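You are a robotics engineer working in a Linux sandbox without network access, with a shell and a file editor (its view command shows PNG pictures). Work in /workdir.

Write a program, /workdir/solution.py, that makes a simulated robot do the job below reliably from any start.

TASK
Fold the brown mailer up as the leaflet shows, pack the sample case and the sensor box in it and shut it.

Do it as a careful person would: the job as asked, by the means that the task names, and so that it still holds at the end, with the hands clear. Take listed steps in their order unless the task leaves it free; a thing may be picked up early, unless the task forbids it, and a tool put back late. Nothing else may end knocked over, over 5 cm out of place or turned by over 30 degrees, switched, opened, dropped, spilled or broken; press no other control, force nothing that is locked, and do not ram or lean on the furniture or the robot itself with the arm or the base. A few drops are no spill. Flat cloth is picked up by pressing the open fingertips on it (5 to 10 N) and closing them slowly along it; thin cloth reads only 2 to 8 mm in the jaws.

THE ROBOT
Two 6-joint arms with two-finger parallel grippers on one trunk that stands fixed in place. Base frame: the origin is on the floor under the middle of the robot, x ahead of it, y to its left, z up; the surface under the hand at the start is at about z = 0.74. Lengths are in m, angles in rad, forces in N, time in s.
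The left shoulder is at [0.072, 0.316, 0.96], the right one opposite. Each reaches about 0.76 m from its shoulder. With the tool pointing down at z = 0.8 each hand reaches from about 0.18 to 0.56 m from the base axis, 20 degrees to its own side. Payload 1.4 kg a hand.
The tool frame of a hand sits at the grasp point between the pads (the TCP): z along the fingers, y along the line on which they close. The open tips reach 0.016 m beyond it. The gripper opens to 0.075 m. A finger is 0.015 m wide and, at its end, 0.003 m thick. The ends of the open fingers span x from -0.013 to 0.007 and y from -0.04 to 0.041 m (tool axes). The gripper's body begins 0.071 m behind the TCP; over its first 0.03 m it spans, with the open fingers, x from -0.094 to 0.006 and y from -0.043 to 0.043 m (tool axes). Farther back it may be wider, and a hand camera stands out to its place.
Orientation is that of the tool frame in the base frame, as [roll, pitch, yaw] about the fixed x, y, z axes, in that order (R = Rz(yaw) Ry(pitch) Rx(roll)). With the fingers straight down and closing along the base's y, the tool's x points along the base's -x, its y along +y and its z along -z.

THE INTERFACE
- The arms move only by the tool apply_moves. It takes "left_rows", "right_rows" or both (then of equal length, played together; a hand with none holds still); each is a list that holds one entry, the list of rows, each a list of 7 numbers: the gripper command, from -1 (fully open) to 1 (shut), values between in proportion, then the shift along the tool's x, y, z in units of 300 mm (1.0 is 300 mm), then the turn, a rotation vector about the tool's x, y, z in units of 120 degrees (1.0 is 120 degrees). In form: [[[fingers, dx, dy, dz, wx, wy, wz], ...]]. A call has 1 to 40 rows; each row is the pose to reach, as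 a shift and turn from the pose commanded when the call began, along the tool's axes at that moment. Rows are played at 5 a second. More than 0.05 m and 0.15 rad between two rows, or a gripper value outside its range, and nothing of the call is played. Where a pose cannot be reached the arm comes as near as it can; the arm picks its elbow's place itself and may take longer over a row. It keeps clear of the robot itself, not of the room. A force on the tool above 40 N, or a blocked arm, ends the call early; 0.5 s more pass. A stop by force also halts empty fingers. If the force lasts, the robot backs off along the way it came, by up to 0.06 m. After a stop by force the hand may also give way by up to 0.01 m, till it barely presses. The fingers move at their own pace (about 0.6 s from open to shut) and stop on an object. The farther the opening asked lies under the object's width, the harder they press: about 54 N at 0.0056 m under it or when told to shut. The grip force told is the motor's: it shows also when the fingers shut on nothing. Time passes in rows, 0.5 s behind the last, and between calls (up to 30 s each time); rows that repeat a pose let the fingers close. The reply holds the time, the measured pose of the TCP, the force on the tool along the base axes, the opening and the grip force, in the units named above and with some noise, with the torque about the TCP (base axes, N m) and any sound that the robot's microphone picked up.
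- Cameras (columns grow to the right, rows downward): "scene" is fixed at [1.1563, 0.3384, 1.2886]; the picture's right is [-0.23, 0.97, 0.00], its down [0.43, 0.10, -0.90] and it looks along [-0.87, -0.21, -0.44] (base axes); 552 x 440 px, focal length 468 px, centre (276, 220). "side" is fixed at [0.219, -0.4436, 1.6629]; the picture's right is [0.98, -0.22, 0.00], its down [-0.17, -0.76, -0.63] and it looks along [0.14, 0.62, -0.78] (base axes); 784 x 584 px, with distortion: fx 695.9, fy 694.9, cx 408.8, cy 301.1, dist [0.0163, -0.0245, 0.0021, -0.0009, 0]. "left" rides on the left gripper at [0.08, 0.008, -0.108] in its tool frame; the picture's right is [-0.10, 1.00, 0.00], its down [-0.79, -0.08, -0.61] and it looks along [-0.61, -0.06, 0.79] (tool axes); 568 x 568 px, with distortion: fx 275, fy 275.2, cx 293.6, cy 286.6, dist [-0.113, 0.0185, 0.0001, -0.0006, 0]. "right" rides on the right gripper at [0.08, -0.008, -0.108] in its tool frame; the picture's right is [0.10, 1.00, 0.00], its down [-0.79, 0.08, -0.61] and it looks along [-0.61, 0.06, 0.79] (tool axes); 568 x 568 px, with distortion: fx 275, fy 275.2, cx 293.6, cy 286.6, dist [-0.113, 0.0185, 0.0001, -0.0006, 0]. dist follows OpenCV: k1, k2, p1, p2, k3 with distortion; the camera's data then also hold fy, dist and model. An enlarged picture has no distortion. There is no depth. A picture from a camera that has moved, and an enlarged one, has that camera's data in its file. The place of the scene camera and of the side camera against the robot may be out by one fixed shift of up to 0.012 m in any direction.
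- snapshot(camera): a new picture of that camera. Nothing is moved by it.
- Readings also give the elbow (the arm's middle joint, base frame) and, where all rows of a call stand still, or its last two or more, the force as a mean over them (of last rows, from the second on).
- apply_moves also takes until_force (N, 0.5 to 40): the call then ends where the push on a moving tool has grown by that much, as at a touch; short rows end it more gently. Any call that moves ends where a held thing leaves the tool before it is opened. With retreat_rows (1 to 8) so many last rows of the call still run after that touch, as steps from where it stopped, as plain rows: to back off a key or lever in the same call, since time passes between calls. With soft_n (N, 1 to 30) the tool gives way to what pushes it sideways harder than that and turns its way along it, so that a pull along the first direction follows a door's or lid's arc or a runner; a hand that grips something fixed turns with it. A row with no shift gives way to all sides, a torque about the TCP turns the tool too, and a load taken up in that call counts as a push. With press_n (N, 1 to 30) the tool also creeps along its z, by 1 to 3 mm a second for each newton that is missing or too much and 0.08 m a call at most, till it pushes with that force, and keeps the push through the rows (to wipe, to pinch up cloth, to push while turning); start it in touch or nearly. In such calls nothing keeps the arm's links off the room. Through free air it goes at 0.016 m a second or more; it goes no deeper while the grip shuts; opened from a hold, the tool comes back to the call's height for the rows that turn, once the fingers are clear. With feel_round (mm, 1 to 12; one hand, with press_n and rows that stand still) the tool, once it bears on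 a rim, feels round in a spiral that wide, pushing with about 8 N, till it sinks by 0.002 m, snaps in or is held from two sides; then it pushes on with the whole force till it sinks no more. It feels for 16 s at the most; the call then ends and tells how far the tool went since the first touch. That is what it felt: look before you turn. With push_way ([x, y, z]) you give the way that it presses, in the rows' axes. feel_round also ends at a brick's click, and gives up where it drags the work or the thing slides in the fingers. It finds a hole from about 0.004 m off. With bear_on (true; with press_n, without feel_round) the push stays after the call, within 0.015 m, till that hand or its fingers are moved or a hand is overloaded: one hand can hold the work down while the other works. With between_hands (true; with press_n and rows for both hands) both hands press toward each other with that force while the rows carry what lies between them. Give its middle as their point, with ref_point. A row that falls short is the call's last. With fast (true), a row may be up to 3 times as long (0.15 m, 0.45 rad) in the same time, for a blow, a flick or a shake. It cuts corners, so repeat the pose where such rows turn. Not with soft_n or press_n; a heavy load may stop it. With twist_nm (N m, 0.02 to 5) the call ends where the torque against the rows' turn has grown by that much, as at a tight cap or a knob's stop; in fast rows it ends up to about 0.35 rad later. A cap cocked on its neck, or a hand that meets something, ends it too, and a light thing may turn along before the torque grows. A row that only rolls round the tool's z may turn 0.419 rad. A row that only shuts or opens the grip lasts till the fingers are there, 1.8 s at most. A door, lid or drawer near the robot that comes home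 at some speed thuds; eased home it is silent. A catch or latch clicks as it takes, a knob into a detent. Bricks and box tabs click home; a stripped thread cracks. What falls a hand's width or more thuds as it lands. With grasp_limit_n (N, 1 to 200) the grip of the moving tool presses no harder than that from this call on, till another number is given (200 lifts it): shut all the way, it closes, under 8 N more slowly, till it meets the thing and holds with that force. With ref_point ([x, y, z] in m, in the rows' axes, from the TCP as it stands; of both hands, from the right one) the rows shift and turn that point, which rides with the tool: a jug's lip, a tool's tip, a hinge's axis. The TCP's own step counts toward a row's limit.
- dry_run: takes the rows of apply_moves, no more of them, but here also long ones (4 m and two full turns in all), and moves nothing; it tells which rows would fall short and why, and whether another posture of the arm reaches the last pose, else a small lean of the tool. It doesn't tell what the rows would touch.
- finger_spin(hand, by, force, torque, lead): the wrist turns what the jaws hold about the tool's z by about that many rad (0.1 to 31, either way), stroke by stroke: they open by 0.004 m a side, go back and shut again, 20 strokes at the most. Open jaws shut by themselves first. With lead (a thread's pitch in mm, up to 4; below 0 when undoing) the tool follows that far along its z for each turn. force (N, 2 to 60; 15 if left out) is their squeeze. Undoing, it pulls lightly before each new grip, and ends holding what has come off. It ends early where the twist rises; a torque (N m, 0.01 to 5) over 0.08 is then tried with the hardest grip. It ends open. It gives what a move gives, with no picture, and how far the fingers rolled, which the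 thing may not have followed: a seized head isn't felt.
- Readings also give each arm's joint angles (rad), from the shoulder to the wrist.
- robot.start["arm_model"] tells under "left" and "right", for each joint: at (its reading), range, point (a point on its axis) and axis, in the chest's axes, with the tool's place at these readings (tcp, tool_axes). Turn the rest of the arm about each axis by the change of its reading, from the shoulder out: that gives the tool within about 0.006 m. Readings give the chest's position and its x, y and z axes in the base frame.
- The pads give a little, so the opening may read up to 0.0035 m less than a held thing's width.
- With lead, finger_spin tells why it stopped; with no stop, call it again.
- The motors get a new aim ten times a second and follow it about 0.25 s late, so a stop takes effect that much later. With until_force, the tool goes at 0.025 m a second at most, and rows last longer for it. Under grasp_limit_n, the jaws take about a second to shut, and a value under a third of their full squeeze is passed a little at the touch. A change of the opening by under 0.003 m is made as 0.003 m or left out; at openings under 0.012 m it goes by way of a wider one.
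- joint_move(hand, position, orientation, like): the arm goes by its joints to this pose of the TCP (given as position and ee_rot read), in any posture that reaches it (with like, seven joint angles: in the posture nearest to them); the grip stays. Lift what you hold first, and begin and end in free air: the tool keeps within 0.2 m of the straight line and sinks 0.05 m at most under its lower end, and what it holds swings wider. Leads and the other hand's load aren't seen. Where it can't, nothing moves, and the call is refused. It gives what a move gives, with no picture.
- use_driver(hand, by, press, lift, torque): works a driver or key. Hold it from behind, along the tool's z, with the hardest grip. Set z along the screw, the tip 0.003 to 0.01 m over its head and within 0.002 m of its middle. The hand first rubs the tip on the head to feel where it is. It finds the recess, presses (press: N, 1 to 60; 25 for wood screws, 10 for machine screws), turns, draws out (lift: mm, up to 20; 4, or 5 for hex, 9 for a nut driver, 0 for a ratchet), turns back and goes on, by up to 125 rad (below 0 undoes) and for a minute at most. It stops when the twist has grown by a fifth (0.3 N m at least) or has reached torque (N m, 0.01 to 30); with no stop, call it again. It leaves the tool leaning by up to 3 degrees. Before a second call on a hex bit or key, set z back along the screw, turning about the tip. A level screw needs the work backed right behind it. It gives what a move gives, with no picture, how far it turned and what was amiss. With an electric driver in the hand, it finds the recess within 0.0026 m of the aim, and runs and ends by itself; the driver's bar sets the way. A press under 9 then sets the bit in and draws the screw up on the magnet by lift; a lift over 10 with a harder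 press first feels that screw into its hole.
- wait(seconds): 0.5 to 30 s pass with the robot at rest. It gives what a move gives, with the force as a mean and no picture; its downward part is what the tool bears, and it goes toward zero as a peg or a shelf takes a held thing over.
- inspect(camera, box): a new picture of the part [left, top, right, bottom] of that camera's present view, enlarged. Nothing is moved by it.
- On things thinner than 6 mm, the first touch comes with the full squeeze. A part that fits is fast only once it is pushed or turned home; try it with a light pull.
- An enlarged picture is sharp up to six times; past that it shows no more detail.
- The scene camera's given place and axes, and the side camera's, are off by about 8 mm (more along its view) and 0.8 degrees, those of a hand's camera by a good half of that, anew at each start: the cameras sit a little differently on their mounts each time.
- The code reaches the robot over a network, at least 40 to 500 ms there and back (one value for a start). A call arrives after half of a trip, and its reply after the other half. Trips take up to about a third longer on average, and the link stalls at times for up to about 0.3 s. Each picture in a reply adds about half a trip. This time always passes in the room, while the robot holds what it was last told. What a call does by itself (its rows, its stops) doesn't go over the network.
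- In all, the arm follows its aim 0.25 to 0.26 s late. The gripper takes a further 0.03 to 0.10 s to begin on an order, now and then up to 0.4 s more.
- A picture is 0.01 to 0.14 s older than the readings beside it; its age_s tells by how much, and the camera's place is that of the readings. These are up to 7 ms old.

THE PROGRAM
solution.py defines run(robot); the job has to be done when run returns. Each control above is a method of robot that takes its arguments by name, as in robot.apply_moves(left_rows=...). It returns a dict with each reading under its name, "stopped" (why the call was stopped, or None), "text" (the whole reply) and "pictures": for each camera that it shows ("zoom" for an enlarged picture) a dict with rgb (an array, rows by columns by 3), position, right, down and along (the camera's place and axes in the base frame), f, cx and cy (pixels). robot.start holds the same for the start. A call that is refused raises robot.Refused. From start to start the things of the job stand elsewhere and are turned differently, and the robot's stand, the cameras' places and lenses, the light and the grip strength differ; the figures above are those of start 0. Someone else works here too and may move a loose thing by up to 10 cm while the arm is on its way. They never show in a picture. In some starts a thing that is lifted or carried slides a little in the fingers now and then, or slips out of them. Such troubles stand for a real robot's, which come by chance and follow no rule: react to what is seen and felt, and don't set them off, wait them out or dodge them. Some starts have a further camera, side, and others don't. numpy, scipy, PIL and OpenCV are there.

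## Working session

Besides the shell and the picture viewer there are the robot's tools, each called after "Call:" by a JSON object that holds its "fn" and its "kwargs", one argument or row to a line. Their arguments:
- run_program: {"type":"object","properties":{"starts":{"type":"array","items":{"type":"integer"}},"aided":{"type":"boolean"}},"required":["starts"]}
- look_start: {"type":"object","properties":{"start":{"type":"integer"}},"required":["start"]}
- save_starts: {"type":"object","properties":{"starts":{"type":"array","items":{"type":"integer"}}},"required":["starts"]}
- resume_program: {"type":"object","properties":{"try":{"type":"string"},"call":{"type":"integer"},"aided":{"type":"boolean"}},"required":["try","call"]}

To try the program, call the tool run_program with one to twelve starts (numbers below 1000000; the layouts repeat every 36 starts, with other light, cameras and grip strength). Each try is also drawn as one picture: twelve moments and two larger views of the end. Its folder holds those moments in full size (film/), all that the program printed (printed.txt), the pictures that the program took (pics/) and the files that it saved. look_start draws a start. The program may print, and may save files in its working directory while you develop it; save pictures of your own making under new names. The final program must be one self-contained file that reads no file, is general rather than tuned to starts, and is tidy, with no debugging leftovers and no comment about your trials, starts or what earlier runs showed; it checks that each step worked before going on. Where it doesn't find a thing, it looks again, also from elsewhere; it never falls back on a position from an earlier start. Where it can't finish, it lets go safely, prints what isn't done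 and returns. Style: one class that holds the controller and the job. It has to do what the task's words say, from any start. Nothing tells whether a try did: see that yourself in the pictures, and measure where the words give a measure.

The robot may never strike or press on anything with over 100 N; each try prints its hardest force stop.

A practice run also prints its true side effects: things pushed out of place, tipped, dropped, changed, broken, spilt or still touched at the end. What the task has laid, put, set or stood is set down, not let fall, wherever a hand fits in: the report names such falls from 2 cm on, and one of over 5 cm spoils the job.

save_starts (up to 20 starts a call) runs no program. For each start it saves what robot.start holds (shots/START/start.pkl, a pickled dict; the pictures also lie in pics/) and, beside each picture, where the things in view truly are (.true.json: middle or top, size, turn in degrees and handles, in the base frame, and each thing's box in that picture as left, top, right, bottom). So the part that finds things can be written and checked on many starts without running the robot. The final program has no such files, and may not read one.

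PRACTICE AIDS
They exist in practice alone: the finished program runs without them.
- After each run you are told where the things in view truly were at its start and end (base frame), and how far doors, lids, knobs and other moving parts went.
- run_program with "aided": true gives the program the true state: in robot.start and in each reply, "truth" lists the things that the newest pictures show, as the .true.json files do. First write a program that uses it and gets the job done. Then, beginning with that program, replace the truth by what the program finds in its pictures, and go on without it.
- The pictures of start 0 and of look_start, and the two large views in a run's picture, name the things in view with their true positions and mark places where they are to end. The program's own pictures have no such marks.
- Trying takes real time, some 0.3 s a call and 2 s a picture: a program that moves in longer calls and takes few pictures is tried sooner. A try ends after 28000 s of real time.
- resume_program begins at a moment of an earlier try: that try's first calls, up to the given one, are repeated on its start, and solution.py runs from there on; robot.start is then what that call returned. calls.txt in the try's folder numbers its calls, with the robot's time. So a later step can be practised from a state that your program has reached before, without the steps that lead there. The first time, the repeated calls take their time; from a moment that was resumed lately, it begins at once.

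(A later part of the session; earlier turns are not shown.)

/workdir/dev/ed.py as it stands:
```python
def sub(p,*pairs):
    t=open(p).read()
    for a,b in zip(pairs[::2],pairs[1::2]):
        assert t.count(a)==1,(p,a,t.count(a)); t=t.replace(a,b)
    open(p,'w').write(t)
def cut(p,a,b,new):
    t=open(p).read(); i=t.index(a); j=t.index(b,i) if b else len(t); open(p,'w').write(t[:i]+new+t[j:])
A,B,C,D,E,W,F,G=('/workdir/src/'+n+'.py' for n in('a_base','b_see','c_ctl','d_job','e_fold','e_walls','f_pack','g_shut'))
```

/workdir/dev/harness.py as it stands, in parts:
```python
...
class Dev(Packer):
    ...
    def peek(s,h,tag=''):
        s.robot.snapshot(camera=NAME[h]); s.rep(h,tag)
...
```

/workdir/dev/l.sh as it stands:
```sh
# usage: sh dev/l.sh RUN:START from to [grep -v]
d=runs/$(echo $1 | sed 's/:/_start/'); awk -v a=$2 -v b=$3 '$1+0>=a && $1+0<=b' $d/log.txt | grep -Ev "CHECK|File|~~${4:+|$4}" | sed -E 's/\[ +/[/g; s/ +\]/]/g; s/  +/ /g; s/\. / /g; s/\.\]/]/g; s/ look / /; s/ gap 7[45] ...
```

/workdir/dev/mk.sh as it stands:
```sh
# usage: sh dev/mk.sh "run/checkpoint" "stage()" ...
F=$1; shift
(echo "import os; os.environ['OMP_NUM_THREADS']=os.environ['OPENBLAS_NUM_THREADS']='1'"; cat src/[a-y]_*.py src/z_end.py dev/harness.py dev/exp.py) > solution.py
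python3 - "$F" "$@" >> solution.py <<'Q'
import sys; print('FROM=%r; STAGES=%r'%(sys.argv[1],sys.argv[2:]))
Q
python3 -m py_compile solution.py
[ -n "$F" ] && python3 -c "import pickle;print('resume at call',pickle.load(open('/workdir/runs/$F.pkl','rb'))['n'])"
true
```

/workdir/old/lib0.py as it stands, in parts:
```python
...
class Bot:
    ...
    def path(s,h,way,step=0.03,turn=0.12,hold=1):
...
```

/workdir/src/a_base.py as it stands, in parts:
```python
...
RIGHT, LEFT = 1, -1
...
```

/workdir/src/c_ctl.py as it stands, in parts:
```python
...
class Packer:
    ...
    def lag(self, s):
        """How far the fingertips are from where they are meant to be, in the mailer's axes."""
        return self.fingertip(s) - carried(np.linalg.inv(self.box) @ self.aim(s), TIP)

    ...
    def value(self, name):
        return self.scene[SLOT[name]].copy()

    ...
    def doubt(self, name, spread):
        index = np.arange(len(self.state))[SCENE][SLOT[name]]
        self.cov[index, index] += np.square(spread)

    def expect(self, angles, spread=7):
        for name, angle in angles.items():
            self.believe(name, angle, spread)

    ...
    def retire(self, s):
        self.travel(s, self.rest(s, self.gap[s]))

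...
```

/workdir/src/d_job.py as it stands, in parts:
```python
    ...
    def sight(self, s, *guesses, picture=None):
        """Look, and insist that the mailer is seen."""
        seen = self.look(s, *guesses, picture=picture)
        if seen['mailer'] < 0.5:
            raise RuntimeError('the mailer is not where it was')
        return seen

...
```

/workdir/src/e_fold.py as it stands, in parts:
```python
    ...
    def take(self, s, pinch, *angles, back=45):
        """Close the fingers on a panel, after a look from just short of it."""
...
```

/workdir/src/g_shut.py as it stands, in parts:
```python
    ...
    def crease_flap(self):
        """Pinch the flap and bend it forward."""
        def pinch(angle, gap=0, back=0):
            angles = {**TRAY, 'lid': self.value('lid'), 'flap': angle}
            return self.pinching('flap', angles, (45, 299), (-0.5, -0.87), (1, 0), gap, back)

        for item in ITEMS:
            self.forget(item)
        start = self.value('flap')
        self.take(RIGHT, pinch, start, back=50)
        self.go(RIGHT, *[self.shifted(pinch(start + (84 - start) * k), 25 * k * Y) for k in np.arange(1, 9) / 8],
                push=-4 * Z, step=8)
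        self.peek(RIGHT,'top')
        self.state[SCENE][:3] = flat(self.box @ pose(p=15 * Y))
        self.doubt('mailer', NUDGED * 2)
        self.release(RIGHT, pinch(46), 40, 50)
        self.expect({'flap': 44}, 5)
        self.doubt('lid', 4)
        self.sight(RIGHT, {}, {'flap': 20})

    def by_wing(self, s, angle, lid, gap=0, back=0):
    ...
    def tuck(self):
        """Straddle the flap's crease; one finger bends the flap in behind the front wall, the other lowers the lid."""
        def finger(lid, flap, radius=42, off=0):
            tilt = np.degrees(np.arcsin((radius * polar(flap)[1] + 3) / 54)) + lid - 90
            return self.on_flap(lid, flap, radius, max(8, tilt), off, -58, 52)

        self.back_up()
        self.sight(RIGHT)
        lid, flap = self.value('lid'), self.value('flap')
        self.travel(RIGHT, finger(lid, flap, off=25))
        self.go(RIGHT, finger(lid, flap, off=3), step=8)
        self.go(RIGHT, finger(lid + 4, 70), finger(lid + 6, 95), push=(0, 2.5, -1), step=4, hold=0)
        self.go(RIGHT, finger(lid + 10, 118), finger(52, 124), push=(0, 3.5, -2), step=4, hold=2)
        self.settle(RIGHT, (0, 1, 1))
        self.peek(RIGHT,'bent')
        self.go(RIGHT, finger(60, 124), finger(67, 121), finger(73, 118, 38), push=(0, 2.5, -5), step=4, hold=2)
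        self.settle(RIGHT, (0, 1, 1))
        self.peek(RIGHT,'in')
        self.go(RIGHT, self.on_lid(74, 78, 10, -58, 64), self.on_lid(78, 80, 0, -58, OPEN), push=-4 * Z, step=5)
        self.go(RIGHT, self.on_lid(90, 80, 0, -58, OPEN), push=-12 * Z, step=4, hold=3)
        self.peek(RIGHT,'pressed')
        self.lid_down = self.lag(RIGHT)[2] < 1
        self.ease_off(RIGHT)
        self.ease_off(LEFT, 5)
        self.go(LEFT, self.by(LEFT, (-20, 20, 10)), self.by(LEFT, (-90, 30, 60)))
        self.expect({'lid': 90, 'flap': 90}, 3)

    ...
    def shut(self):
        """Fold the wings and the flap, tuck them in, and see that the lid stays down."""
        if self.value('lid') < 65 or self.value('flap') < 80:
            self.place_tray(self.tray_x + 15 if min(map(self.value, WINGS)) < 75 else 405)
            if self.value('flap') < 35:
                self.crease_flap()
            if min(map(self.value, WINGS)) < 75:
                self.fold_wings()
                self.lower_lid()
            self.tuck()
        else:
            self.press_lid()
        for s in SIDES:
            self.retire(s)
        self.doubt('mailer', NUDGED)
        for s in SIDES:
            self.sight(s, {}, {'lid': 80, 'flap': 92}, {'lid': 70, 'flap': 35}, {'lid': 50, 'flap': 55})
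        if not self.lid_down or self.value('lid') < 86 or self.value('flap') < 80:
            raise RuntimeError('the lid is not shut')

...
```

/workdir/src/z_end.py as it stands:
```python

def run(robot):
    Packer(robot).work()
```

Call:
{"fn": "resume_program", "kwargs": {
  "try": "103_start27",
  "call": 429,
  "aided": true
}}

```text
start 27: the program ran to its end; ended at 1443 s after 208 calls; force stops 0; side effects: none; picture: runs/112_start27/film.png
truly, at the start (base frame, m): brown mailer middle [0.539, 0.043, 0.741], turned 94.0 degrees; sample case middle [0.388, 0.29, 0.749], turned -143.0 degrees; brown mailer inside top [0.535, 0.043, 0.743], turned 94.0 degrees; sensor box middle [0.537, -0.27, 0.75], turned 165.0 degrees; brown mailer right lid wing middle [0.333, 0.15, 0.741], turned to 0.0 degrees (shut 90.0, open 0.0); brown mailer right back ear middle [0.432, 0.171, 0.741], turned to 0.0 degrees (shut 90.0, open 0.0); brown mailer lid middle [0.343, 0.029, 0.741], turned to 0.0 degrees (shut 90.0, open 0.0); brown mailer right wall top middle [0.526, 0.219, 0.741], turned to 0.0 degrees (shut 90.0, open 0.0); brown mailer right outer wall middle [0.529, 0.184, 0.741], turned to 0.0 degrees (shut 90.0, open 0.0); brown mailer back wall middle [0.44, 0.036, 0.741], turned to -0.0 degrees (shut 90.0, open 0.0); brown mailer right inner wall middle [0.524, 0.255, 0.741], turned to 0.0 degrees (shut 90.0, open 0.0); brown mailer tuck flap middle [0.249, 0.022, 0.741], turned to -0.0 degrees (shut 90.0, open 0.0); brown mailer right front ear middle [0.627, 0.185, 0.741], turned to -0.0 degrees (shut 90.0, open 0.0); brown mailer left lid wing middle [0.35, -0.092, 0.741], turned to 0.0 degrees (shut 90.0, open 0.0); brown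 mailer left back ear middle [0.451, -0.099, 0.741], turned to 0.0 degrees (shut 90.0, open 0.0); brown mailer front wall middle [0.637, 0.05, 0.741], turned to 0.0 degrees (shut 90.0, open 0.0)
truly, at the end (base frame, m): brown mailer middle [0.414, -0.294, 0.741], turned -140.0 degrees; sample case middle [0.406, -0.272, 0.752], turned 40.0 degrees; sensor box middle [0.443, -0.322, 0.753], turned -141.0 degrees; brown mailer tuck flap middle [0.357, -0.225, 0.822], turned to -29.4 degrees (shut 90.0, open 0.0); brown mailer lid middle [0.415, -0.294, 0.807], turned to 88.8 degrees (shut 90.0, open 0.0); brown mailer right wall top middle [0.333, -0.361, 0.806], turned to 92.5 degrees (shut 90.0, open 0.0); brown mailer right lid wing middle [0.339, -0.355, 0.782], turned to 89.0 degrees (shut 90.0, open 0.0); brown mailer front wall middle [0.372, -0.243, 0.774], turned to 90.4 degrees (shut 90.0, open 0.0); brown mailer right inner wall middle [0.336, -0.358, 0.774], turned to 86.8 degrees (shut 90.0, open 0.0); brown mailer left wall top middle [0.495, -0.227, 0.806], turned to 92.7 degrees (shut 90.0, open 0.0); brown mailer right front ear middle [0.31, -0.333, 0.773], turned to 89.6 degrees (shut 90.0, open 0.0); brown mailer right outer wall middle [0.331, -0.363, 0.774], turned to 89.6 degrees (shut 90.0, open 0.0); brown mailer back wall middle [0.456, -0.344, 0.774], turned to 90.9 degrees (shut 90.0, open 0.0); brown mailer right back ear middle [0.356, -0.388, 0.772], turned to 89.6 degrees (shut 90.0, open 0.0); brown mailer left lid wing middle [0.489, -0.231, 0.782], turned to 89.0 degrees (shut 90.0, open 0.0); brown mailer left inner wall middle [0.492, -0.229, 0.774], turned to 86.7 degrees (shut 90.0, open 0.0)
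truly, parts that move: brown mailer right lid wing turns from 90 (shut) to 0 (open) degrees: 0 at the start, 0 to 95 on the way, 89 at the end; brown mailer right back ear turns from 90 (shut) to 0 (open) degrees: 0 at the start, 0 to 130.9 on the way, 89.6 at the end; brown mailer lid turns from 90 (shut) to 0 (open) degrees: 0 at the start, -4.7 to 88.8 on the way, 88.8 at the end; brown mailer right wall top turns from 90 (shut) to 0 (open) degrees: 0 at the start, -0.7 to 100.2 on the way, 92.5 at the end; brown mailer right outer wall turns from 90 (shut) to 0 (open) degrees: 0 at the start, 0 to 106.6 on the way, 89.6 at the end; brown mailer back wall turns from 90 (shut) to 0 (open) degrees: -0 at the start, -0.6 to 92 on the way, 90.9 at the end; brown mailer right inner wall turns from 90 (shut) to 0 (open) degrees: 0 at the start, -0.5 to 110.8 on the way, 86.8 at the end; brown mailer tuck flap turns from 90 (shut) to 0 (open) degrees: -0 at the start, -56.9 to 6.8 on the way, -29.4 at the end
Trying again to shut the lid: the lid is not shut.
Trying again to shut the lid: a hand met something: stopped in row 27 (right hand): the arm was blocked (arm near the robot's body); the commanded pose is now the measured one.
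Trying again to shut the lid: the mailer is not where it was.
Stopped: the lid is not shut. Still to do: shut the lid.
```

```bash
cd /workdir; W=170 sh dev/l.sh 112:27 429 999 "TIGHT|pinch" | sed -E 's/d\[[^]]*\] //' | head -40
```

```text
429 == go_on(4)
429 == pack
429 case [-68.6 -61.9] [54.8 1.7]
437 drawn l err [0.8 0.4 1.4] gap 0.0
440 l 0.76 box[369 -7.2 -90.5] e[0 0.8 0.5] sampl[353.8 -5.2 -90.2](0.8)e[-0.2 -0.2 -0.2] senso[407.7 -11.2 -90.6](0.9)e[-0.3 0.8 -0.6]
440 case [-62 -43.6] [58.3 13]
440 case [-62 -43.6] [58.3 13]
440 == crease_flap
442 r 0.85 box[367.7 -5.9 -90.5] e[-1.3 2.1 0.5]
445 > right hand out of reach, approached as far as the arm can: row 5 (row 5: the arm would meet the other arm; short by 0.004 m and 0.07 rad)
446 top r err [1 -3.4 30.3] gap 2.2 lid:4 flap:7
447 > right hand out of reach, approached as far as the arm can: row 6 (row 6: joint 4 at its end (1 is at the shoulder); short by 0.007 m and 0.087 rad)
449 > right hand out of reach, approached as far as the arm can: row 2 (row 2: joint 4 at its end (1 is at the shoulder); short by 0.018 m and 0.017 rad)
450 r 0.85 box[378 -8.2 -95.6] e[0 0.8 -0.6] lid=-5(0.7)
450 == fold_wings
452 > right hand out of reach, approached as far as the arm can: row 1 (row 1: joint 4 at its end (1 is at the shoulder); short by 0.026 m and 0.017 rad)
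454 r 0.86 box[389.1 0.2 -100.8] e[-4.9 0.2 -0.8]
455 l 0.83 box[389.1 0.1 -100.7] e[-4.9 0.1 -0.7]
459 folded r err [3 0.1 -3] gap 2.2 box[415 -4 -89] lid:0 rw:95 lw:92
461 lowered r err [2.6 -0.7 0.4] gap 2.2 box[411 -3 -89] rw:95 lw:92
463 == lower_lid
466 r 0.77 box[405.2 0.1 -90.1] e[-4.8 2.1 -0.1] lid=33(1.0) flap=-3(0.8) rw=84(0.5) lw=90(-)
469 on r err [2.7 9.8 -1.6] gap 0.0 flap:0
474 down r err [2.6 0.7 1.3] gap 0.0 box[390 -4 -93] lid:57 flap:1 rw:88
476 r 0.73 box[377.8 2 -92.2] e[-4.2 4 -0.2] lid=40(0.8) flap=2(0.9)
476 == tuck
481 backed l err [-2.1 1.4 -2.5] gap 0.0 box[379 -2 -91]
482 r 0.72 box[376.7 1.5 -91.2] e[-2.3 3.5 -0.2]
490 bent r err [-0.6 22 1.6] gap 51.8 box[368 -7 -97] lid:66 rw:88
495 in r err [1.9 7.1 4.4] gap 51.8 box[354 -9 -91] lid:88 rw:89
498 pressed r err [0.6 -3.9 1.3] box[321 2 -77] lid:88 rw:89
506 r 0.67 box[322.9 9.4 -77.6] e[1.9 7.4 -0.6] lid=68(0.6) flap=36(0.3) rw=85!89(-)
507 l 0.87 box[318.7 1.2 -76.8] e[-2.3 -0.8 0.2] lid=74(0.9) flap=0(0.9) rw=85!89(-) lw=86(0.9)
507 MISHAP the lid is not shut ['shut']
527 r 0.88 box[318.4 3.2 -77.1] e[-2.6 1.2 -0.1] lid=75!72(0.9) rw=78!89(-)
527 r 0.90 box[318.7 2.5 -77.2] e[-2.3 0.5 -0.2] lid=75!72(0.9) rw=76!89(0.8)
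527 l 0.91 box[318.6 2.8 -77.2] e[-2.4 0.8 -0.2] lid=75!72(1.0) rw=76!89(-) lw=85!89(-)
533 slid r err [0.9 -7.7 -2] gap 0.0 box[398 -1 -90] rw:89 lw:89
537 r 0.90 box[396.8 -1.2 -90.8] e[-1.2 -0.2 -0.8] rw=78!89(-) lw=85!89(-)
539 l 0.91 box[395.7 -0.4 -90.6] e[-2.3 0.6 -0.6] rw=78!89(-) lw=84!89(-)
```

```bash
cd /workdir; grep -h "out of reach, " runs/10[1-3]_*/log.txt | sed -E 's/approached as far as the arm can: //' | cut -c1-150 | head; python3 - <<'Q'
import sys; sys.path.insert(0,'dev')
from ed import *
sub(G,"""        start = self.value('flap')
        self.take(""","""        start = self.value('flap')
        self.retire(LEFT)
        self.take(""","""        self.peek(RIGHT,'top')
""","""        self.peek(RIGHT,'top')
        bent = self.lag(RIGHT)[2] < 15
""","""        self.expect({'flap': 44}, 5)
        self.doubt('lid', 4)
        self.sight(RIGHT, {}, {'flap': 20})
""","""        self.expect({'flap': 44 * bent}, 5)
        self.doubt('lid', 4)
        self.sight(RIGHT, {}, {'flap': 20}, {'flap': 0})
        if self.value('flap') < 30:
            raise RuntimeError('the flap does not stay bent')
""","""        self.peek(RIGHT,'bent')
""","""        self.peek(RIGHT,'bent')
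        if np.linalg.norm(self.lag(RIGHT)[1:]) > 12:
            raise RuntimeError('the flap does not bend in')
""","if self.value('flap') < 35:","if self.value('flap') < 30:")
Q
grep -h " top r" runs/103_*/log.txt | grep flap: | cut -c1-90; sh dev/mk.sh "" "work()"
```

```text
43    > left hand out of reach, row 8 (row 8: the arm can't take that pose from this posture; short by 0.002 m and 0.07 rad)
703 top r err [ 1.9 -1.4 -3.8] gap 2.1 flap:92
451 top r err [-3.2 -4.9 -1.4] gap 2.2 box[386.   0. -87.] back:63 flap:0 rfe:67 rbe:93 ro
624 top r err [ 0.6 -0.  -2.7] gap 2.2 flap:90
436 top r err [-1.2 -1.4 -0.2] gap 2.2 flap:92
406 top r err [ 1.5 -1.4 -2.2] gap 2.1 flap:92
414 top r err [ 0.3 -1.2 -4.2] gap 2.1 box[366. -10. -91.] flap:92
368 top r err [ 0.3 -1.5 -2.7] gap 2.1 box[359.  -9. -91.] flap:90
```

Call:
{"fn": "run_program", "kwargs": {
  "starts": [37,53,58,61,44,49,75,104,45,66,59,70],
  "aided": true
}}

```text
start 37: the program ran to its end; ended at 922 s after 411 calls; force stops 0; side effects: none; picture: runs/113_start37/film.png
truly, at the start (base frame, m): brown mailer middle [0.411, 0.107, 0.741], turned 25.0 degrees; sample case middle [0.464, 0.479, 0.749], turned -102.0 degrees; brown mailer inside top [0.41, 0.11, 0.743], turned 25.0 degrees; sensor box middle [0.478, -0.228, 0.75], turned -177.0 degrees; brown mailer tuck flap middle [0.287, 0.369, 0.741], turned to -0.0 degrees (shut 90.0, open 0.0); brown mailer lid middle [0.327, 0.284, 0.741], turned to 0.0 degrees (shut 90.0, open 0.0); brown mailer left lid wing middle [0.217, 0.233, 0.741], turned to 0.0 degrees (shut 90.0, open 0.0); brown mailer right lid wing middle [0.436, 0.337, 0.741], turned to 0.0 degrees (shut 90.0, open 0.0); brown mailer back wall middle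 [0.369, 0.196, 0.741], turned to -0.0 degrees (shut 90.0, open 0.0); brown mailer left front ear middle [0.332, -0.04, 0.741], turned to -0.0 degrees (shut 90.0, open 0.0); brown mailer left back ear middle [0.248, 0.137, 0.741], turned to 0.0 degrees (shut 90.0, open 0.0); brown mailer right back ear middle [0.491, 0.253, 0.741], turned to 0.0 degrees (shut 90.0, open 0.0)
truly, at the end (base frame, m): brown mailer middle [0.399, -0.003, 0.741], turned -88.0 degrees; sample case middle [0.368, -0.007, 0.752], turned 92.0 degrees; brown mailer inside top [0.403, -0.003, 0.743], turned -88.0 degrees; sensor box middle [0.438, -0.007, 0.753], turned -88.0 degrees; brown mailer right wall top middle [0.402, -0.109, 0.806], turned to 93.1 degrees (shut 90.0, open 0.0); brown mailer left wall top middle [0.396, 0.102, 0.806], turned to 93.1 degrees (shut 90.0, open 0.0); brown mailer right outer wall middle [0.402, -0.112, 0.774], turned to 89.6 degrees (shut 90.0, open 0.0); brown mailer right front ear middle [0.365, -0.11, 0.773], turned to 89.6 degrees (shut 90.0, open 0.0); brown mailer left outer wall middle [0.396, 0.105, 0.774], turned to 89.6 degrees (shut 90.0, open 0.0); brown mailer right lid wing middle [0.401, -0.101, 0.78], turned to 89.1 degrees (shut 90.0, open 0.0); brown mailer right inner wall middle [0.402, -0.105, 0.774], turned to 86.3 degrees (shut 90.0, open 0.0); brown mailer left front ear middle [0.359, 0.101, 0.773], turned to 89.6 degrees (shut 90.0, open 0.0); brown mailer left lid wing middle [0.396, 0.094, 0.78], turned to 89.1 degrees (shut 90.0, open 0.0); brown mailer left inner wall middle [0.396, 0.098, 0.774], turned to 86.3 degrees (shut 90.0, open 0.0); brown mailer left back ear middle [0.432, 0.103, 0.772], turned to 89.6 degrees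 (shut 90.0, open 0.0); brown mailer right back ear middle [0.438, -0.108, 0.772], turned to 89.6 degrees (shut 90.0, open 0.0)
truly, parts that move: brown mailer tuck flap turns from 90 (shut) to 0 (open) degrees: -0 at the start, -0.2 to 128.9 on the way, 88.8 at the end; brown mailer lid turns from 90 (shut) to 0 (open) degrees: 0 at the start, -1.5 to 90.9 on the way, 90.9 at the end; brown mailer left lid wing turns from 90 (shut) to 0 (open) degrees: 0 at the start, -0.4 to 94.3 on the way, 89.1 at the end; brown mailer right lid wing turns from 90 (shut) to 0 (open) degrees: 0 at the start, -0.2 to 92.9 on the way, 89.1 at the end; brown mailer back wall turns from 90 (shut) to 0 (open) degrees: -0 at the start, -0 to 92 on the way, 91.2 at the end; brown mailer left front ear turns from 90 (shut) to 0 (open) degrees: -0 at the start, -0 to 129.8 on the way, 89.6 at the end; brown mailer left back ear turns from 90 (shut) to 0 (open) degrees: 0 at the start, 0 to 126.2 on the way, 89.6 at the end; brown mailer right back ear turns from 90 (shut) to 0 (open) degrees: 0 at the start, 0 to 129.2 on the way, 89.6 at the end
The mailer is folded, packed and shut.

start 53: the program ran to its end; ended at 973 s after 414 calls; force stops 1, the hardest at 40 N; side effects: none; picture: runs/113_start53/film.png
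truly, at the start (base frame, m): brown mailer middle [0.388, 0.045, 0.741], turned -79.0 degrees; sample case middle [0.531, 0.441, 0.749], turned 135.0 degrees; brown mailer inside top [0.392, 0.046, 0.743], turned -79.0 degrees; sensor box middle [0.612, -0.17, 0.75], turned -129.0 degrees; brown mailer left outer wall middle [0.362, 0.183, 0.741], turned to 0.0 degrees (shut 90.0, open 0.0); brown mailer left wall top middle [0.355, 0.219, 0.741], turned to 0.0 degrees (shut 90.0, open 0.0); brown mailer left inner wall middle [0.348, 0.253, 0.741], turned to 0.0 degrees (shut 90.0, open 0.0); brown mailer left back ear middle [0.459, 0.196, 0.741], turned to 0.0 degrees (shut 90.0, open 0.0); brown mailer left front ear middle [0.267, 0.159, 0.741], turned to -0.0 degrees (shut 90.0, open 0.0); brown mailer back wall middle [0.486, 0.064, 0.741], turned to -0.0 degrees (shut 90.0, open 0.0); brown mailer left lid wing middle [0.559, 0.202, 0.741], turned to 0.0 degrees (shut 90.0, open 0.0); brown mailer front wall middle [0.292, 0.026, 0.741], turned to 0.0 degrees (shut 90.0, open 0.0); brown mailer lid middle [0.581, 0.082, 0.741], turned to -0.0 degrees (shut 90.0, open 0.0); brown mailer right outer wall middle [0.415, -0.093, 0.741], turned to 0.0 degrees (shut 90.0, open 0.0); brown mailer right inner wall middle [0.429, -0.163, 0.741], turned to 0.0 degrees (shut 90.0, open 0.0); brown mailer right back ear middle [0.51, -0.069, 0.741], turned to 0.0 degrees (shut 90.0, open 0.0)
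truly, at the end (base frame, m): brown mailer middle [0.42, 0.025, 0.741], turned -90.0 degrees; sample case middle [0.531, 0.441, 0.749], turned 135.0 degrees; brown mailer inside top [0.424, 0.025, 0.743], turned -90.0 degrees; sensor box middle [0.485, -0.387, 0.75], turned -118.0 degrees; brown mailer left inner wall middle [0.419, 0.203, 0.818], turned to 6.0 degrees (shut 90.0, open 0.0); brown mailer right inner wall middle [0.421, -0.161, 0.811], turned to 1.6 degrees (shut 90.0, open 0.0); brown mailer left wall top middle [0.419, 0.182, 0.79], turned to 2.7 degrees (shut 90.0, open 0.0); brown mailer right wall top middle [0.421, -0.136, 0.786], turned to 5.1 degrees (shut 90.0, open 0.0); brown mailer left outer wall middle [0.419, 0.156, 0.764], turned to 44.4 degrees (shut 90.0, open 0.0); brown mailer left front ear middle [0.322, 0.141, 0.769], turned to 66.7 degrees (shut 90.0, open 0.0); brown mailer left back ear middle [0.503, 0.143, 0.779], turned to 63.7 degrees (shut 90.0, open 0.0); brown mailer right outer wall middle [0.421, -0.109, 0.762], turned to 39.7 degrees (shut 90.0, open 0.0); brown mailer right front ear middle [0.323, -0.101, 0.764], turned to 47.3 degrees (shut 90.0, open 0.0); brown mailer right back ear middle [0.505, -0.095, 0.778], turned to 60.1 degrees (shut 90.0, open 0.0); brown mailer left lid wing middle [0.606, 0.147, 0.795], turned to 0.0 degrees (shut 90.0, open 0.0); brown mailer right lid wing middle [0.607, -0.096, 0.795], turned to 0.0 degrees (shut 90.0, open 0.0)
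truly, parts that move: brown mailer left outer wall turns from 90 (shut) to 0 (open) degrees: 0 at the start, 0 to 107.8 on the way, 44.4 at the end; brown mailer left wall top turns from 90 (shut) to 0 (open) degrees: 0 at the start, 0 to 16.2 on the way, 2.7 at the end; brown mailer left inner wall turns from 90 (shut) to 0 (open) degrees: 0 at the start, 0 to 19.6 on the way, 6 at the end; brown mailer left back ear turns from 90 (shut) to 0 (open) degrees: 0 at the start, 0 to 128.8 on the way, 63.7 at the end; brown mailer left front ear turns from 90 (shut) to 0 (open) degrees: -0 at the start, -0 to 134.8 on the way, 66.7 at the end; brown mailer back wall turns from 90 (shut) to 0 (open) degrees: -0 at the start, -0 to 62.6 on the way, 24.5 at the end; brown mailer left lid wing turns from 90 (shut) to 0 (open) degrees: 0 at the start, 0 to 0 on the way, 0 at the end; brown mailer front wall turns from 90 (shut) to 0 (open) degrees: 0 at the start, 0 to 0.7 on the way, 0.7 at the end
Trying again to clear the things out of the way: a hand met something: stopped in row 1 (right hand): the force on the tool passed its limit at 40 N (the readings are from after the stop); the commanded pose is now the measured one.
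Trying again to clear the things out of the way: cannot grasp the sensor box.
Trying again to fold the mailer up: the fingers missed the card.
Trying again to fold the mailer up: the fingers missed the card.
Trying again to fold the mailer up: the fingers missed the card.
Stopped: the fingers missed the card. Still to do: fold the mailer up, pack the things, shut the lid.

start 58: the program ran to its end; ended at 603 s after 234 calls; force stops 0; side effects: none; picture: runs/113_start58/film.png
truly, at the start (base frame, m): brown mailer middle [0.394, 0.081, 0.741], turned -70.0 degrees; sample case middle [0.61, 0.527, 0.749], turned 6.0 degrees; brown mailer inside top [0.398, 0.083, 0.743], turned -70.0 degrees; sensor box middle [0.624, -0.143, 0.75], turned 23.0 degrees; brown mailer left inner wall middle [0.322, 0.281, 0.741], turned to 0.0 degrees (shut 90.0, open 0.0); brown mailer left wall top middle [0.334, 0.247, 0.741], turned to 0.0 degrees (shut 90.0, open 0.0); brown mailer right inner wall middle [0.466, -0.118, 0.741], turned to 0.0 degrees (shut 90.0, open 0.0); brown mailer left outer wall middle [0.346, 0.214, 0.741], turned to 0.0 degrees (shut 90.0, open 0.0); brown mailer right front ear middle [0.348, -0.079, 0.741], turned to -0.0 degrees (shut 90.0, open 0.0); brown mailer left back ear middle [0.44, 0.241, 0.741], turned to 0.0 degrees (shut 90.0, open 0.0); brown mailer right wall top middle [0.454, -0.085, 0.741], turned to 0.0 degrees (shut 90.0, open 0.0); brown mailer left front ear middle [0.256, 0.175, 0.741], turned to -0.0 degrees (shut 90.0, open 0.0)
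truly, at the end (base frame, m): brown mailer middle [0.4, 0.008, 0.766], turned -92.0 degrees; sample case middle [0.448, 0.462, 0.749], turned -1.0 degrees; brown mailer inside top [0.404, 0.007, 0.766], turned -92.0 degrees; sensor box middle [0.452, -0.384, 0.75], turned 29.0 degrees; brown mailer left inner wall middle [0.437, 0.177, 0.842], turned to 9.6 degrees (shut 90.0, open 0.0); brown mailer right inner wall middle [0.421, -0.17, 0.838], turned to 12.3 degrees (shut 90.0, open 0.0); brown mailer left wall top middle [0.425, 0.161, 0.814], turned to 4.8 degrees (shut 90.0, open 0.0); brown mailer right wall top middle [0.411, -0.151, 0.81], turned to 3.6 degrees (shut 90.0, open 0.0); brown mailer left front ear middle [0.324, 0.128, 0.828], turned to 66.1 degrees (shut 90.0, open 0.0); brown mailer right front ear middle [0.313, -0.113, 0.825], turned to 51.6 degrees (shut 90.0, open 0.0); brown mailer left outer wall middle [0.414, 0.137, 0.789], turned to 47.8 degrees (shut 90.0, open 0.0); brown mailer right outer wall middle [0.403, -0.125, 0.787], turned to 43.1 degrees (shut 90.0, open 0.0); brown mailer left back ear middle [0.497, 0.121, 0.769], turned to 66.4 degrees (shut 90.0, open 0.0); brown mailer right back ear middle [0.488, -0.114, 0.769], turned to 64.8 degrees (shut 90.0, open 0.0); brown mailer front wall middle [0.308, 0.011, 0.803], turned to 0.1 degrees (shut 90.0, open 0.0); brown mailer left lid wing middle [0.598, 0.121, 0.742], turned to 0.0 degrees (shut 90.0, open 0.0)
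truly, parts that move: brown mailer left inner wall turns from 90 (shut) to 0 (open) degrees: 0 at the start, 0 to 25.1 on the way, 9.6 at the end; brown mailer left wall top turns from 90 (shut) to 0 (open) degrees: 0 at the start, 0 to 17.8 on the way, 4.8 at the end; brown mailer right inner wall turns from 90 (shut) to 0 (open) degrees: 0 at the start, 0 to 30.2 on the way, 12.3 at the end; brown mailer left outer wall turns from 90 (shut) to 0 (open) degrees: 0 at the start, -0.1 to 103.5 on the way, 47.8 at the end; brown mailer right front ear turns from 90 (shut) to 0 (open) degrees: -0 at the start, -0 to 131.5 on the way, 51.6 at the end; brown mailer left back ear turns from 90 (shut) to 0 (open) degrees: 0 at the start, 0 to 130.1 on the way, 66.4 at the end; brown mailer right wall top turns from 90 (shut) to 0 (open) degrees: 0 at the start, 0 to 16.4 on the way, 3.6 at the end; brown mailer left front ear turns from 90 (shut) to 0 (open) degrees: -0 at the start, -0 to 130.9 on the way, 66.1 at the end
Trying again to fold the mailer up: the fingers missed the card.
Stopped: cannot find the mailer. Still to do: fold the mailer up, pack the things, shut the lid.

start 61: the program ran to its end; ended at 678 s after 266 calls; force stops 0; side effects: none; picture: runs/113_start61/film.png
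truly, at the start (base frame, m): brown mailer middle [0.393, 0.061, 0.741], turned -12.0 degrees; sample case middle [0.237, 0.508, 0.749], turned 81.0 degrees; brown mailer inside top [0.394, 0.065, 0.743], turned -12.0 degrees; sensor box middle [0.397, -0.151, 0.75], turned 120.0 degrees; brown mailer left lid wing middle [0.315, 0.28, 0.741], turned to 0.0 degrees (shut 90.0, open 0.0); brown mailer left back ear middle [0.281, 0.184, 0.741], turned to 0.0 degrees (shut 90.0, open 0.0); brown mailer lid middle [0.433, 0.254, 0.741], turned to 0.0 degrees (shut 90.0, open 0.0); brown mailer back wall middle [0.413, 0.158, 0.741], turned to -0.0 degrees (shut 90.0, open 0.0); brown mailer left outer wall middle [0.255, 0.09, 0.741], turned to -0.0 degrees (shut 90.0, open 0.0); brown mailer left wall top middle [0.22, 0.097, 0.741], turned to 0.0 degrees (shut 90.0, open 0.0); brown mailer tuck flap middle [0.452, 0.346, 0.741], turned to -0.0 degrees (shut 90.0, open 0.0); brown mailer left inner wall middle [0.186, 0.104, 0.741], turned to -0.0 degrees (shut 90.0, open 0.0); brown mailer right lid wing middle [0.552, 0.23, 0.741], turned to 0.0 degrees (shut 90.0, open 0.0); brown mailer right back ear middle [0.545, 0.13, 0.741], turned to 0.0 degrees (shut 90.0, open 0.0); brown mailer left front ear middle [0.241, -0.007, 0.741], turned to -0.0 degrees (shut 90.0, open 0.0); brown mailer front wall middle [0.373, -0.035, 0.741], turned to 0.0 degrees (shut 90.0, open 0.0)
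truly, at the end (base frame, m): brown mailer middle [0.406, 0.023, 0.755], turned -93.0 degrees; sample case middle [0.237, 0.508, 0.749], turned 81.0 degrees; brown mailer inside top [0.41, 0.023, 0.756], turned -93.0 degrees; sensor box middle [0.399, -0.366, 0.75], turned 180.0 degrees; brown mailer left inner wall middle [0.432, 0.194, 0.834], turned to 12.1 degrees (shut 90.0, open 0.0); brown mailer right inner wall middle [0.413, -0.154, 0.831], turned to 11.5 degrees (shut 90.0, open 0.0); brown mailer left wall top middle [0.425, 0.178, 0.804], turned to 4.0 degrees (shut 90.0, open 0.0); brown mailer left front ear middle [0.322, 0.144, 0.802], turned to 65.9 degrees (shut 90.0, open 0.0); brown mailer right wall top middle [0.408, -0.135, 0.802], turned to 5.2 degrees (shut 90.0, open 0.0); brown mailer left outer wall middle [0.418, 0.153, 0.778], turned to 46.2 degrees (shut 90.0, open 0.0); brown mailer right outer wall middle [0.404, -0.109, 0.777], turned to 43.6 degrees (shut 90.0, open 0.0); brown mailer right front ear middle [0.309, -0.096, 0.798], turned to 51.4 degrees (shut 90.0, open 0.0); brown mailer left back ear middle [0.503, 0.135, 0.774], turned to 66.5 degrees (shut 90.0, open 0.0); brown mailer right back ear middle [0.491, -0.099, 0.774], turned to 65.7 degrees (shut 90.0, open 0.0); brown mailer front wall middle [0.31, 0.028, 0.775], turned to 0.0 degrees (shut 90.0, open 0.0); brown mailer left lid wing middle [0.607, 0.134, 0.764], turned to 0.0 degrees (shut 90.0, open 0.0)
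truly, parts that move: brown mailer left lid wing turns from 90 (shut) to 0 (open) degrees: 0 at the start, 0 to 0 on the way, 0 at the end; brown mailer left back ear turns from 90 (shut) to 0 (open) degrees: 0 at the start, 0 to 132.1 on the way, 66.5 at the end; brown mailer lid turns from 90 (shut) to 0 (open) degrees: 0 at the start, -0.5 to 0.1 on the way, -0.5 at the end; brown mailer back wall turns from 90 (shut) to 0 (open) degrees: -0 at the start, -0.2 to 62.8 on the way, 21.8 at the end; brown mailer left outer wall turns from 90 (shut) to 0 (open) degrees: -0 at the start, -0 to 102.3 on the way, 46.2 at the end; brown mailer left wall top turns from 90 (shut) to 0 (open) degrees: 0 at the start, 0 to 17 on the way, 4 at the end; brown mailer tuck flap turns from 90 (shut) to 0 (open) degrees: -0 at the start, -0 to -0 on the way, 0 at the end; brown mailer left inner wall turns from 90 (shut) to 0 (open) degrees: -0 at the start, -0 to 30.4 on the way, 12.1 at the end
Trying again to fold the mailer up: the fingers missed the card.
Trying again to fold the mailer up: the fingers missed the card.
Stopped: cannot find the mailer. Still to do: fold the mailer up, pack the things, shut the lid.

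start 44: the program ran to its end; ended at 310 s after 102 calls; force stops 0; side effects: mailer samples was dropped, not set down; sample case was let fall 21 cm into its place; picture: runs/113_start44/film.png
truly, at the start (base frame, m): brown mailer middle [0.535, 0.203, 0.741], turned 97.0 degrees; sample case middle [0.545, 0.495, 0.749], turned -177.0 degrees; brown mailer inside top [0.531, 0.202, 0.743], turned 97.0 degrees; sensor box middle [0.704, -0.14, 0.75], turned 39.0 degrees; brown mailer right lid wing middle [0.324, 0.299, 0.741], turned to 0.0 degrees (shut 90.0, open 0.0); brown mailer right inner wall middle [0.509, 0.413, 0.741], turned to 0.0 degrees (shut 90.0, open 0.0); brown mailer right back ear middle [0.421, 0.325, 0.741], turned to 0.0 degrees (shut 90.0, open 0.0); brown mailer right wall top middle [0.513, 0.378, 0.741], turned to 0.0 degrees (shut 90.0, open 0.0)
truly, at the end (base frame, m): brown mailer middle [0.535, 0.202, 0.742], turned 97.0 degrees; sample case middle [0.357, 0.317, 0.753], turned -173.0 degrees; brown mailer inside top [0.531, 0.202, 0.743], turned 97.0 degrees; sensor box middle [0.704, -0.14, 0.75], turned 39.0 degrees; brown mailer right lid wing middle [0.324, 0.3, 0.741], turned to -0.0 degrees (shut 90.0, open 0.0); brown mailer right back ear middle [0.422, 0.325, 0.742], turned to 0.0 degrees (shut 90.0, open 0.0); brown mailer lid middle [0.339, 0.179, 0.742], turned to -0.2 degrees (shut 90.0, open 0.0); brown mailer back wall middle [0.436, 0.191, 0.742], turned to 0.1 degrees (shut 90.0, open 0.0); brown mailer right outer wall middle [0.518, 0.342, 0.742], turned to 0.1 degrees (shut 90.0, open 0.0); brown mailer right wall top middle [0.514, 0.378, 0.742], turned to 0.0 degrees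 (shut 90.0, open 0.0); brown mailer tuck flap middle [0.246, 0.168, 0.741], turned to 0.0 degrees (shut 90.0, open 0.0); brown mailer right inner wall middle [0.51, 0.413, 0.742], turned to 0.0 degrees (shut 90.0, open 0.0); brown mailer left lid wing middle [0.352, 0.059, 0.742], turned to 0.0 degrees (shut 90.0, open 0.0); brown mailer left back ear middle [0.453, 0.057, 0.742], turned to -0.0 degrees (shut 90.0, open 0.0); brown mailer right front ear middle [0.616, 0.348, 0.742], turned to 0.2 degrees (shut 90.0, open 0.0); brown mailer front wall middle [0.633, 0.214, 0.742], turned to 0.1 degrees (shut 90.0, open 0.0)
truly, parts that move: brown mailer right lid wing turns from 90 (shut) to 0 (open) degrees: 0 at the start, 0 to 0 on the way, -0 at the end; brown mailer right inner wall turns from 90 (shut) to 0 (open) degrees: 0 at the start, 0 to 0 on the way, 0 at the end; brown mailer right back ear turns from 90 (shut) to 0 (open) degrees: 0 at the start, 0 to 0 on the way, 0 at the end; brown mailer right wall top turns from 90 (shut) to 0 (open) degrees: 0 at the start, 0 to 0 on the way, 0 at the end; brown mailer left inner wall turns from 90 (shut) to 0 (open) degrees: 0 at the start, 0 to 0.1 on the way, 0.1 at the end; brown mailer left lid wing turns from 90 (shut) to 0 (open) degrees: 0 at the start, 0 to 0 on the way, 0 at the end; brown mailer left back ear turns from 90 (shut) to 0 (open) degrees: 0 at the start, 0 to 0 on the way, -0 at the end; brown mailer left wall top turns from 90 (shut) to 0 (open) degrees: 0 at the start, 0 to 0.1 on the way, 0.1 at the end
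Trying again to clear the things out of the way: a hand met something: stopped in row 20 (left hand): the arm was blocked (hand on something outside); the commanded pose is now the measured one.
Trying again to clear the things out of the way: the sample case is out of reach.
Trying again to clear the things out of the way: the sample case is out of reach.
Stopped: the sample case is out of reach. Still to do: clear the things out of the way, crease the blank, fold the mailer up, pack the things, shut the lid.

start 49: the program ran to its end; ended at 927 s after 431 calls; force stops 0; side effects: none; picture: runs/113_start49/film.png
truly, at the start (base frame, m): brown mailer middle [0.413, 0.074, 0.741], turned -113.0 degrees; sample case middle [0.65, 0.413, 0.749], turned -91.0 degrees; brown mailer inside top [0.417, 0.073, 0.743], turned -113.0 degrees; sensor box middle [0.486, -0.326, 0.75], turned 124.0 degrees; brown mailer right inner wall middle [0.33, -0.121, 0.741], turned to 0.0 degrees (shut 90.0, open 0.0); brown mailer right wall top middle [0.344, -0.089, 0.741], turned to 0.0 degrees (shut 90.0, open 0.0); brown mailer right outer wall middle [0.358, -0.056, 0.741], turned to 0.0 degrees (shut 90.0, open 0.0); brown mailer right front ear middle [0.27, -0.012, 0.741], turned to -0.0 degrees (shut 90.0, open 0.0); brown mailer right back ear middle [0.45, -0.088, 0.741], turned to 0.0 degrees (shut 90.0, open 0.0); brown mailer front wall middle [0.322, 0.113, 0.741], turned to 0.0 degrees (shut 90.0, open 0.0); brown mailer right lid wing middle [0.548, -0.115, 0.741], turned to 0.0 degrees (shut 90.0, open 0.0); brown mailer back wall middle [0.504, 0.036, 0.741], turned to -0.0 degrees (shut 90.0, open 0.0); brown mailer lid middle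 [0.594, -0.002, 0.741], turned to -0.0 degrees (shut 90.0, open 0.0); brown mailer left front ear middle [0.376, 0.237, 0.741], turned to -0.0 degrees (shut 90.0, open 0.0); brown mailer left inner wall middle [0.496, 0.27, 0.741], turned to 0.0 degrees (shut 90.0, open 0.0); brown mailer left wall top middle [0.482, 0.237, 0.741], turned to 0.0 degrees (shut 90.0, open 0.0)
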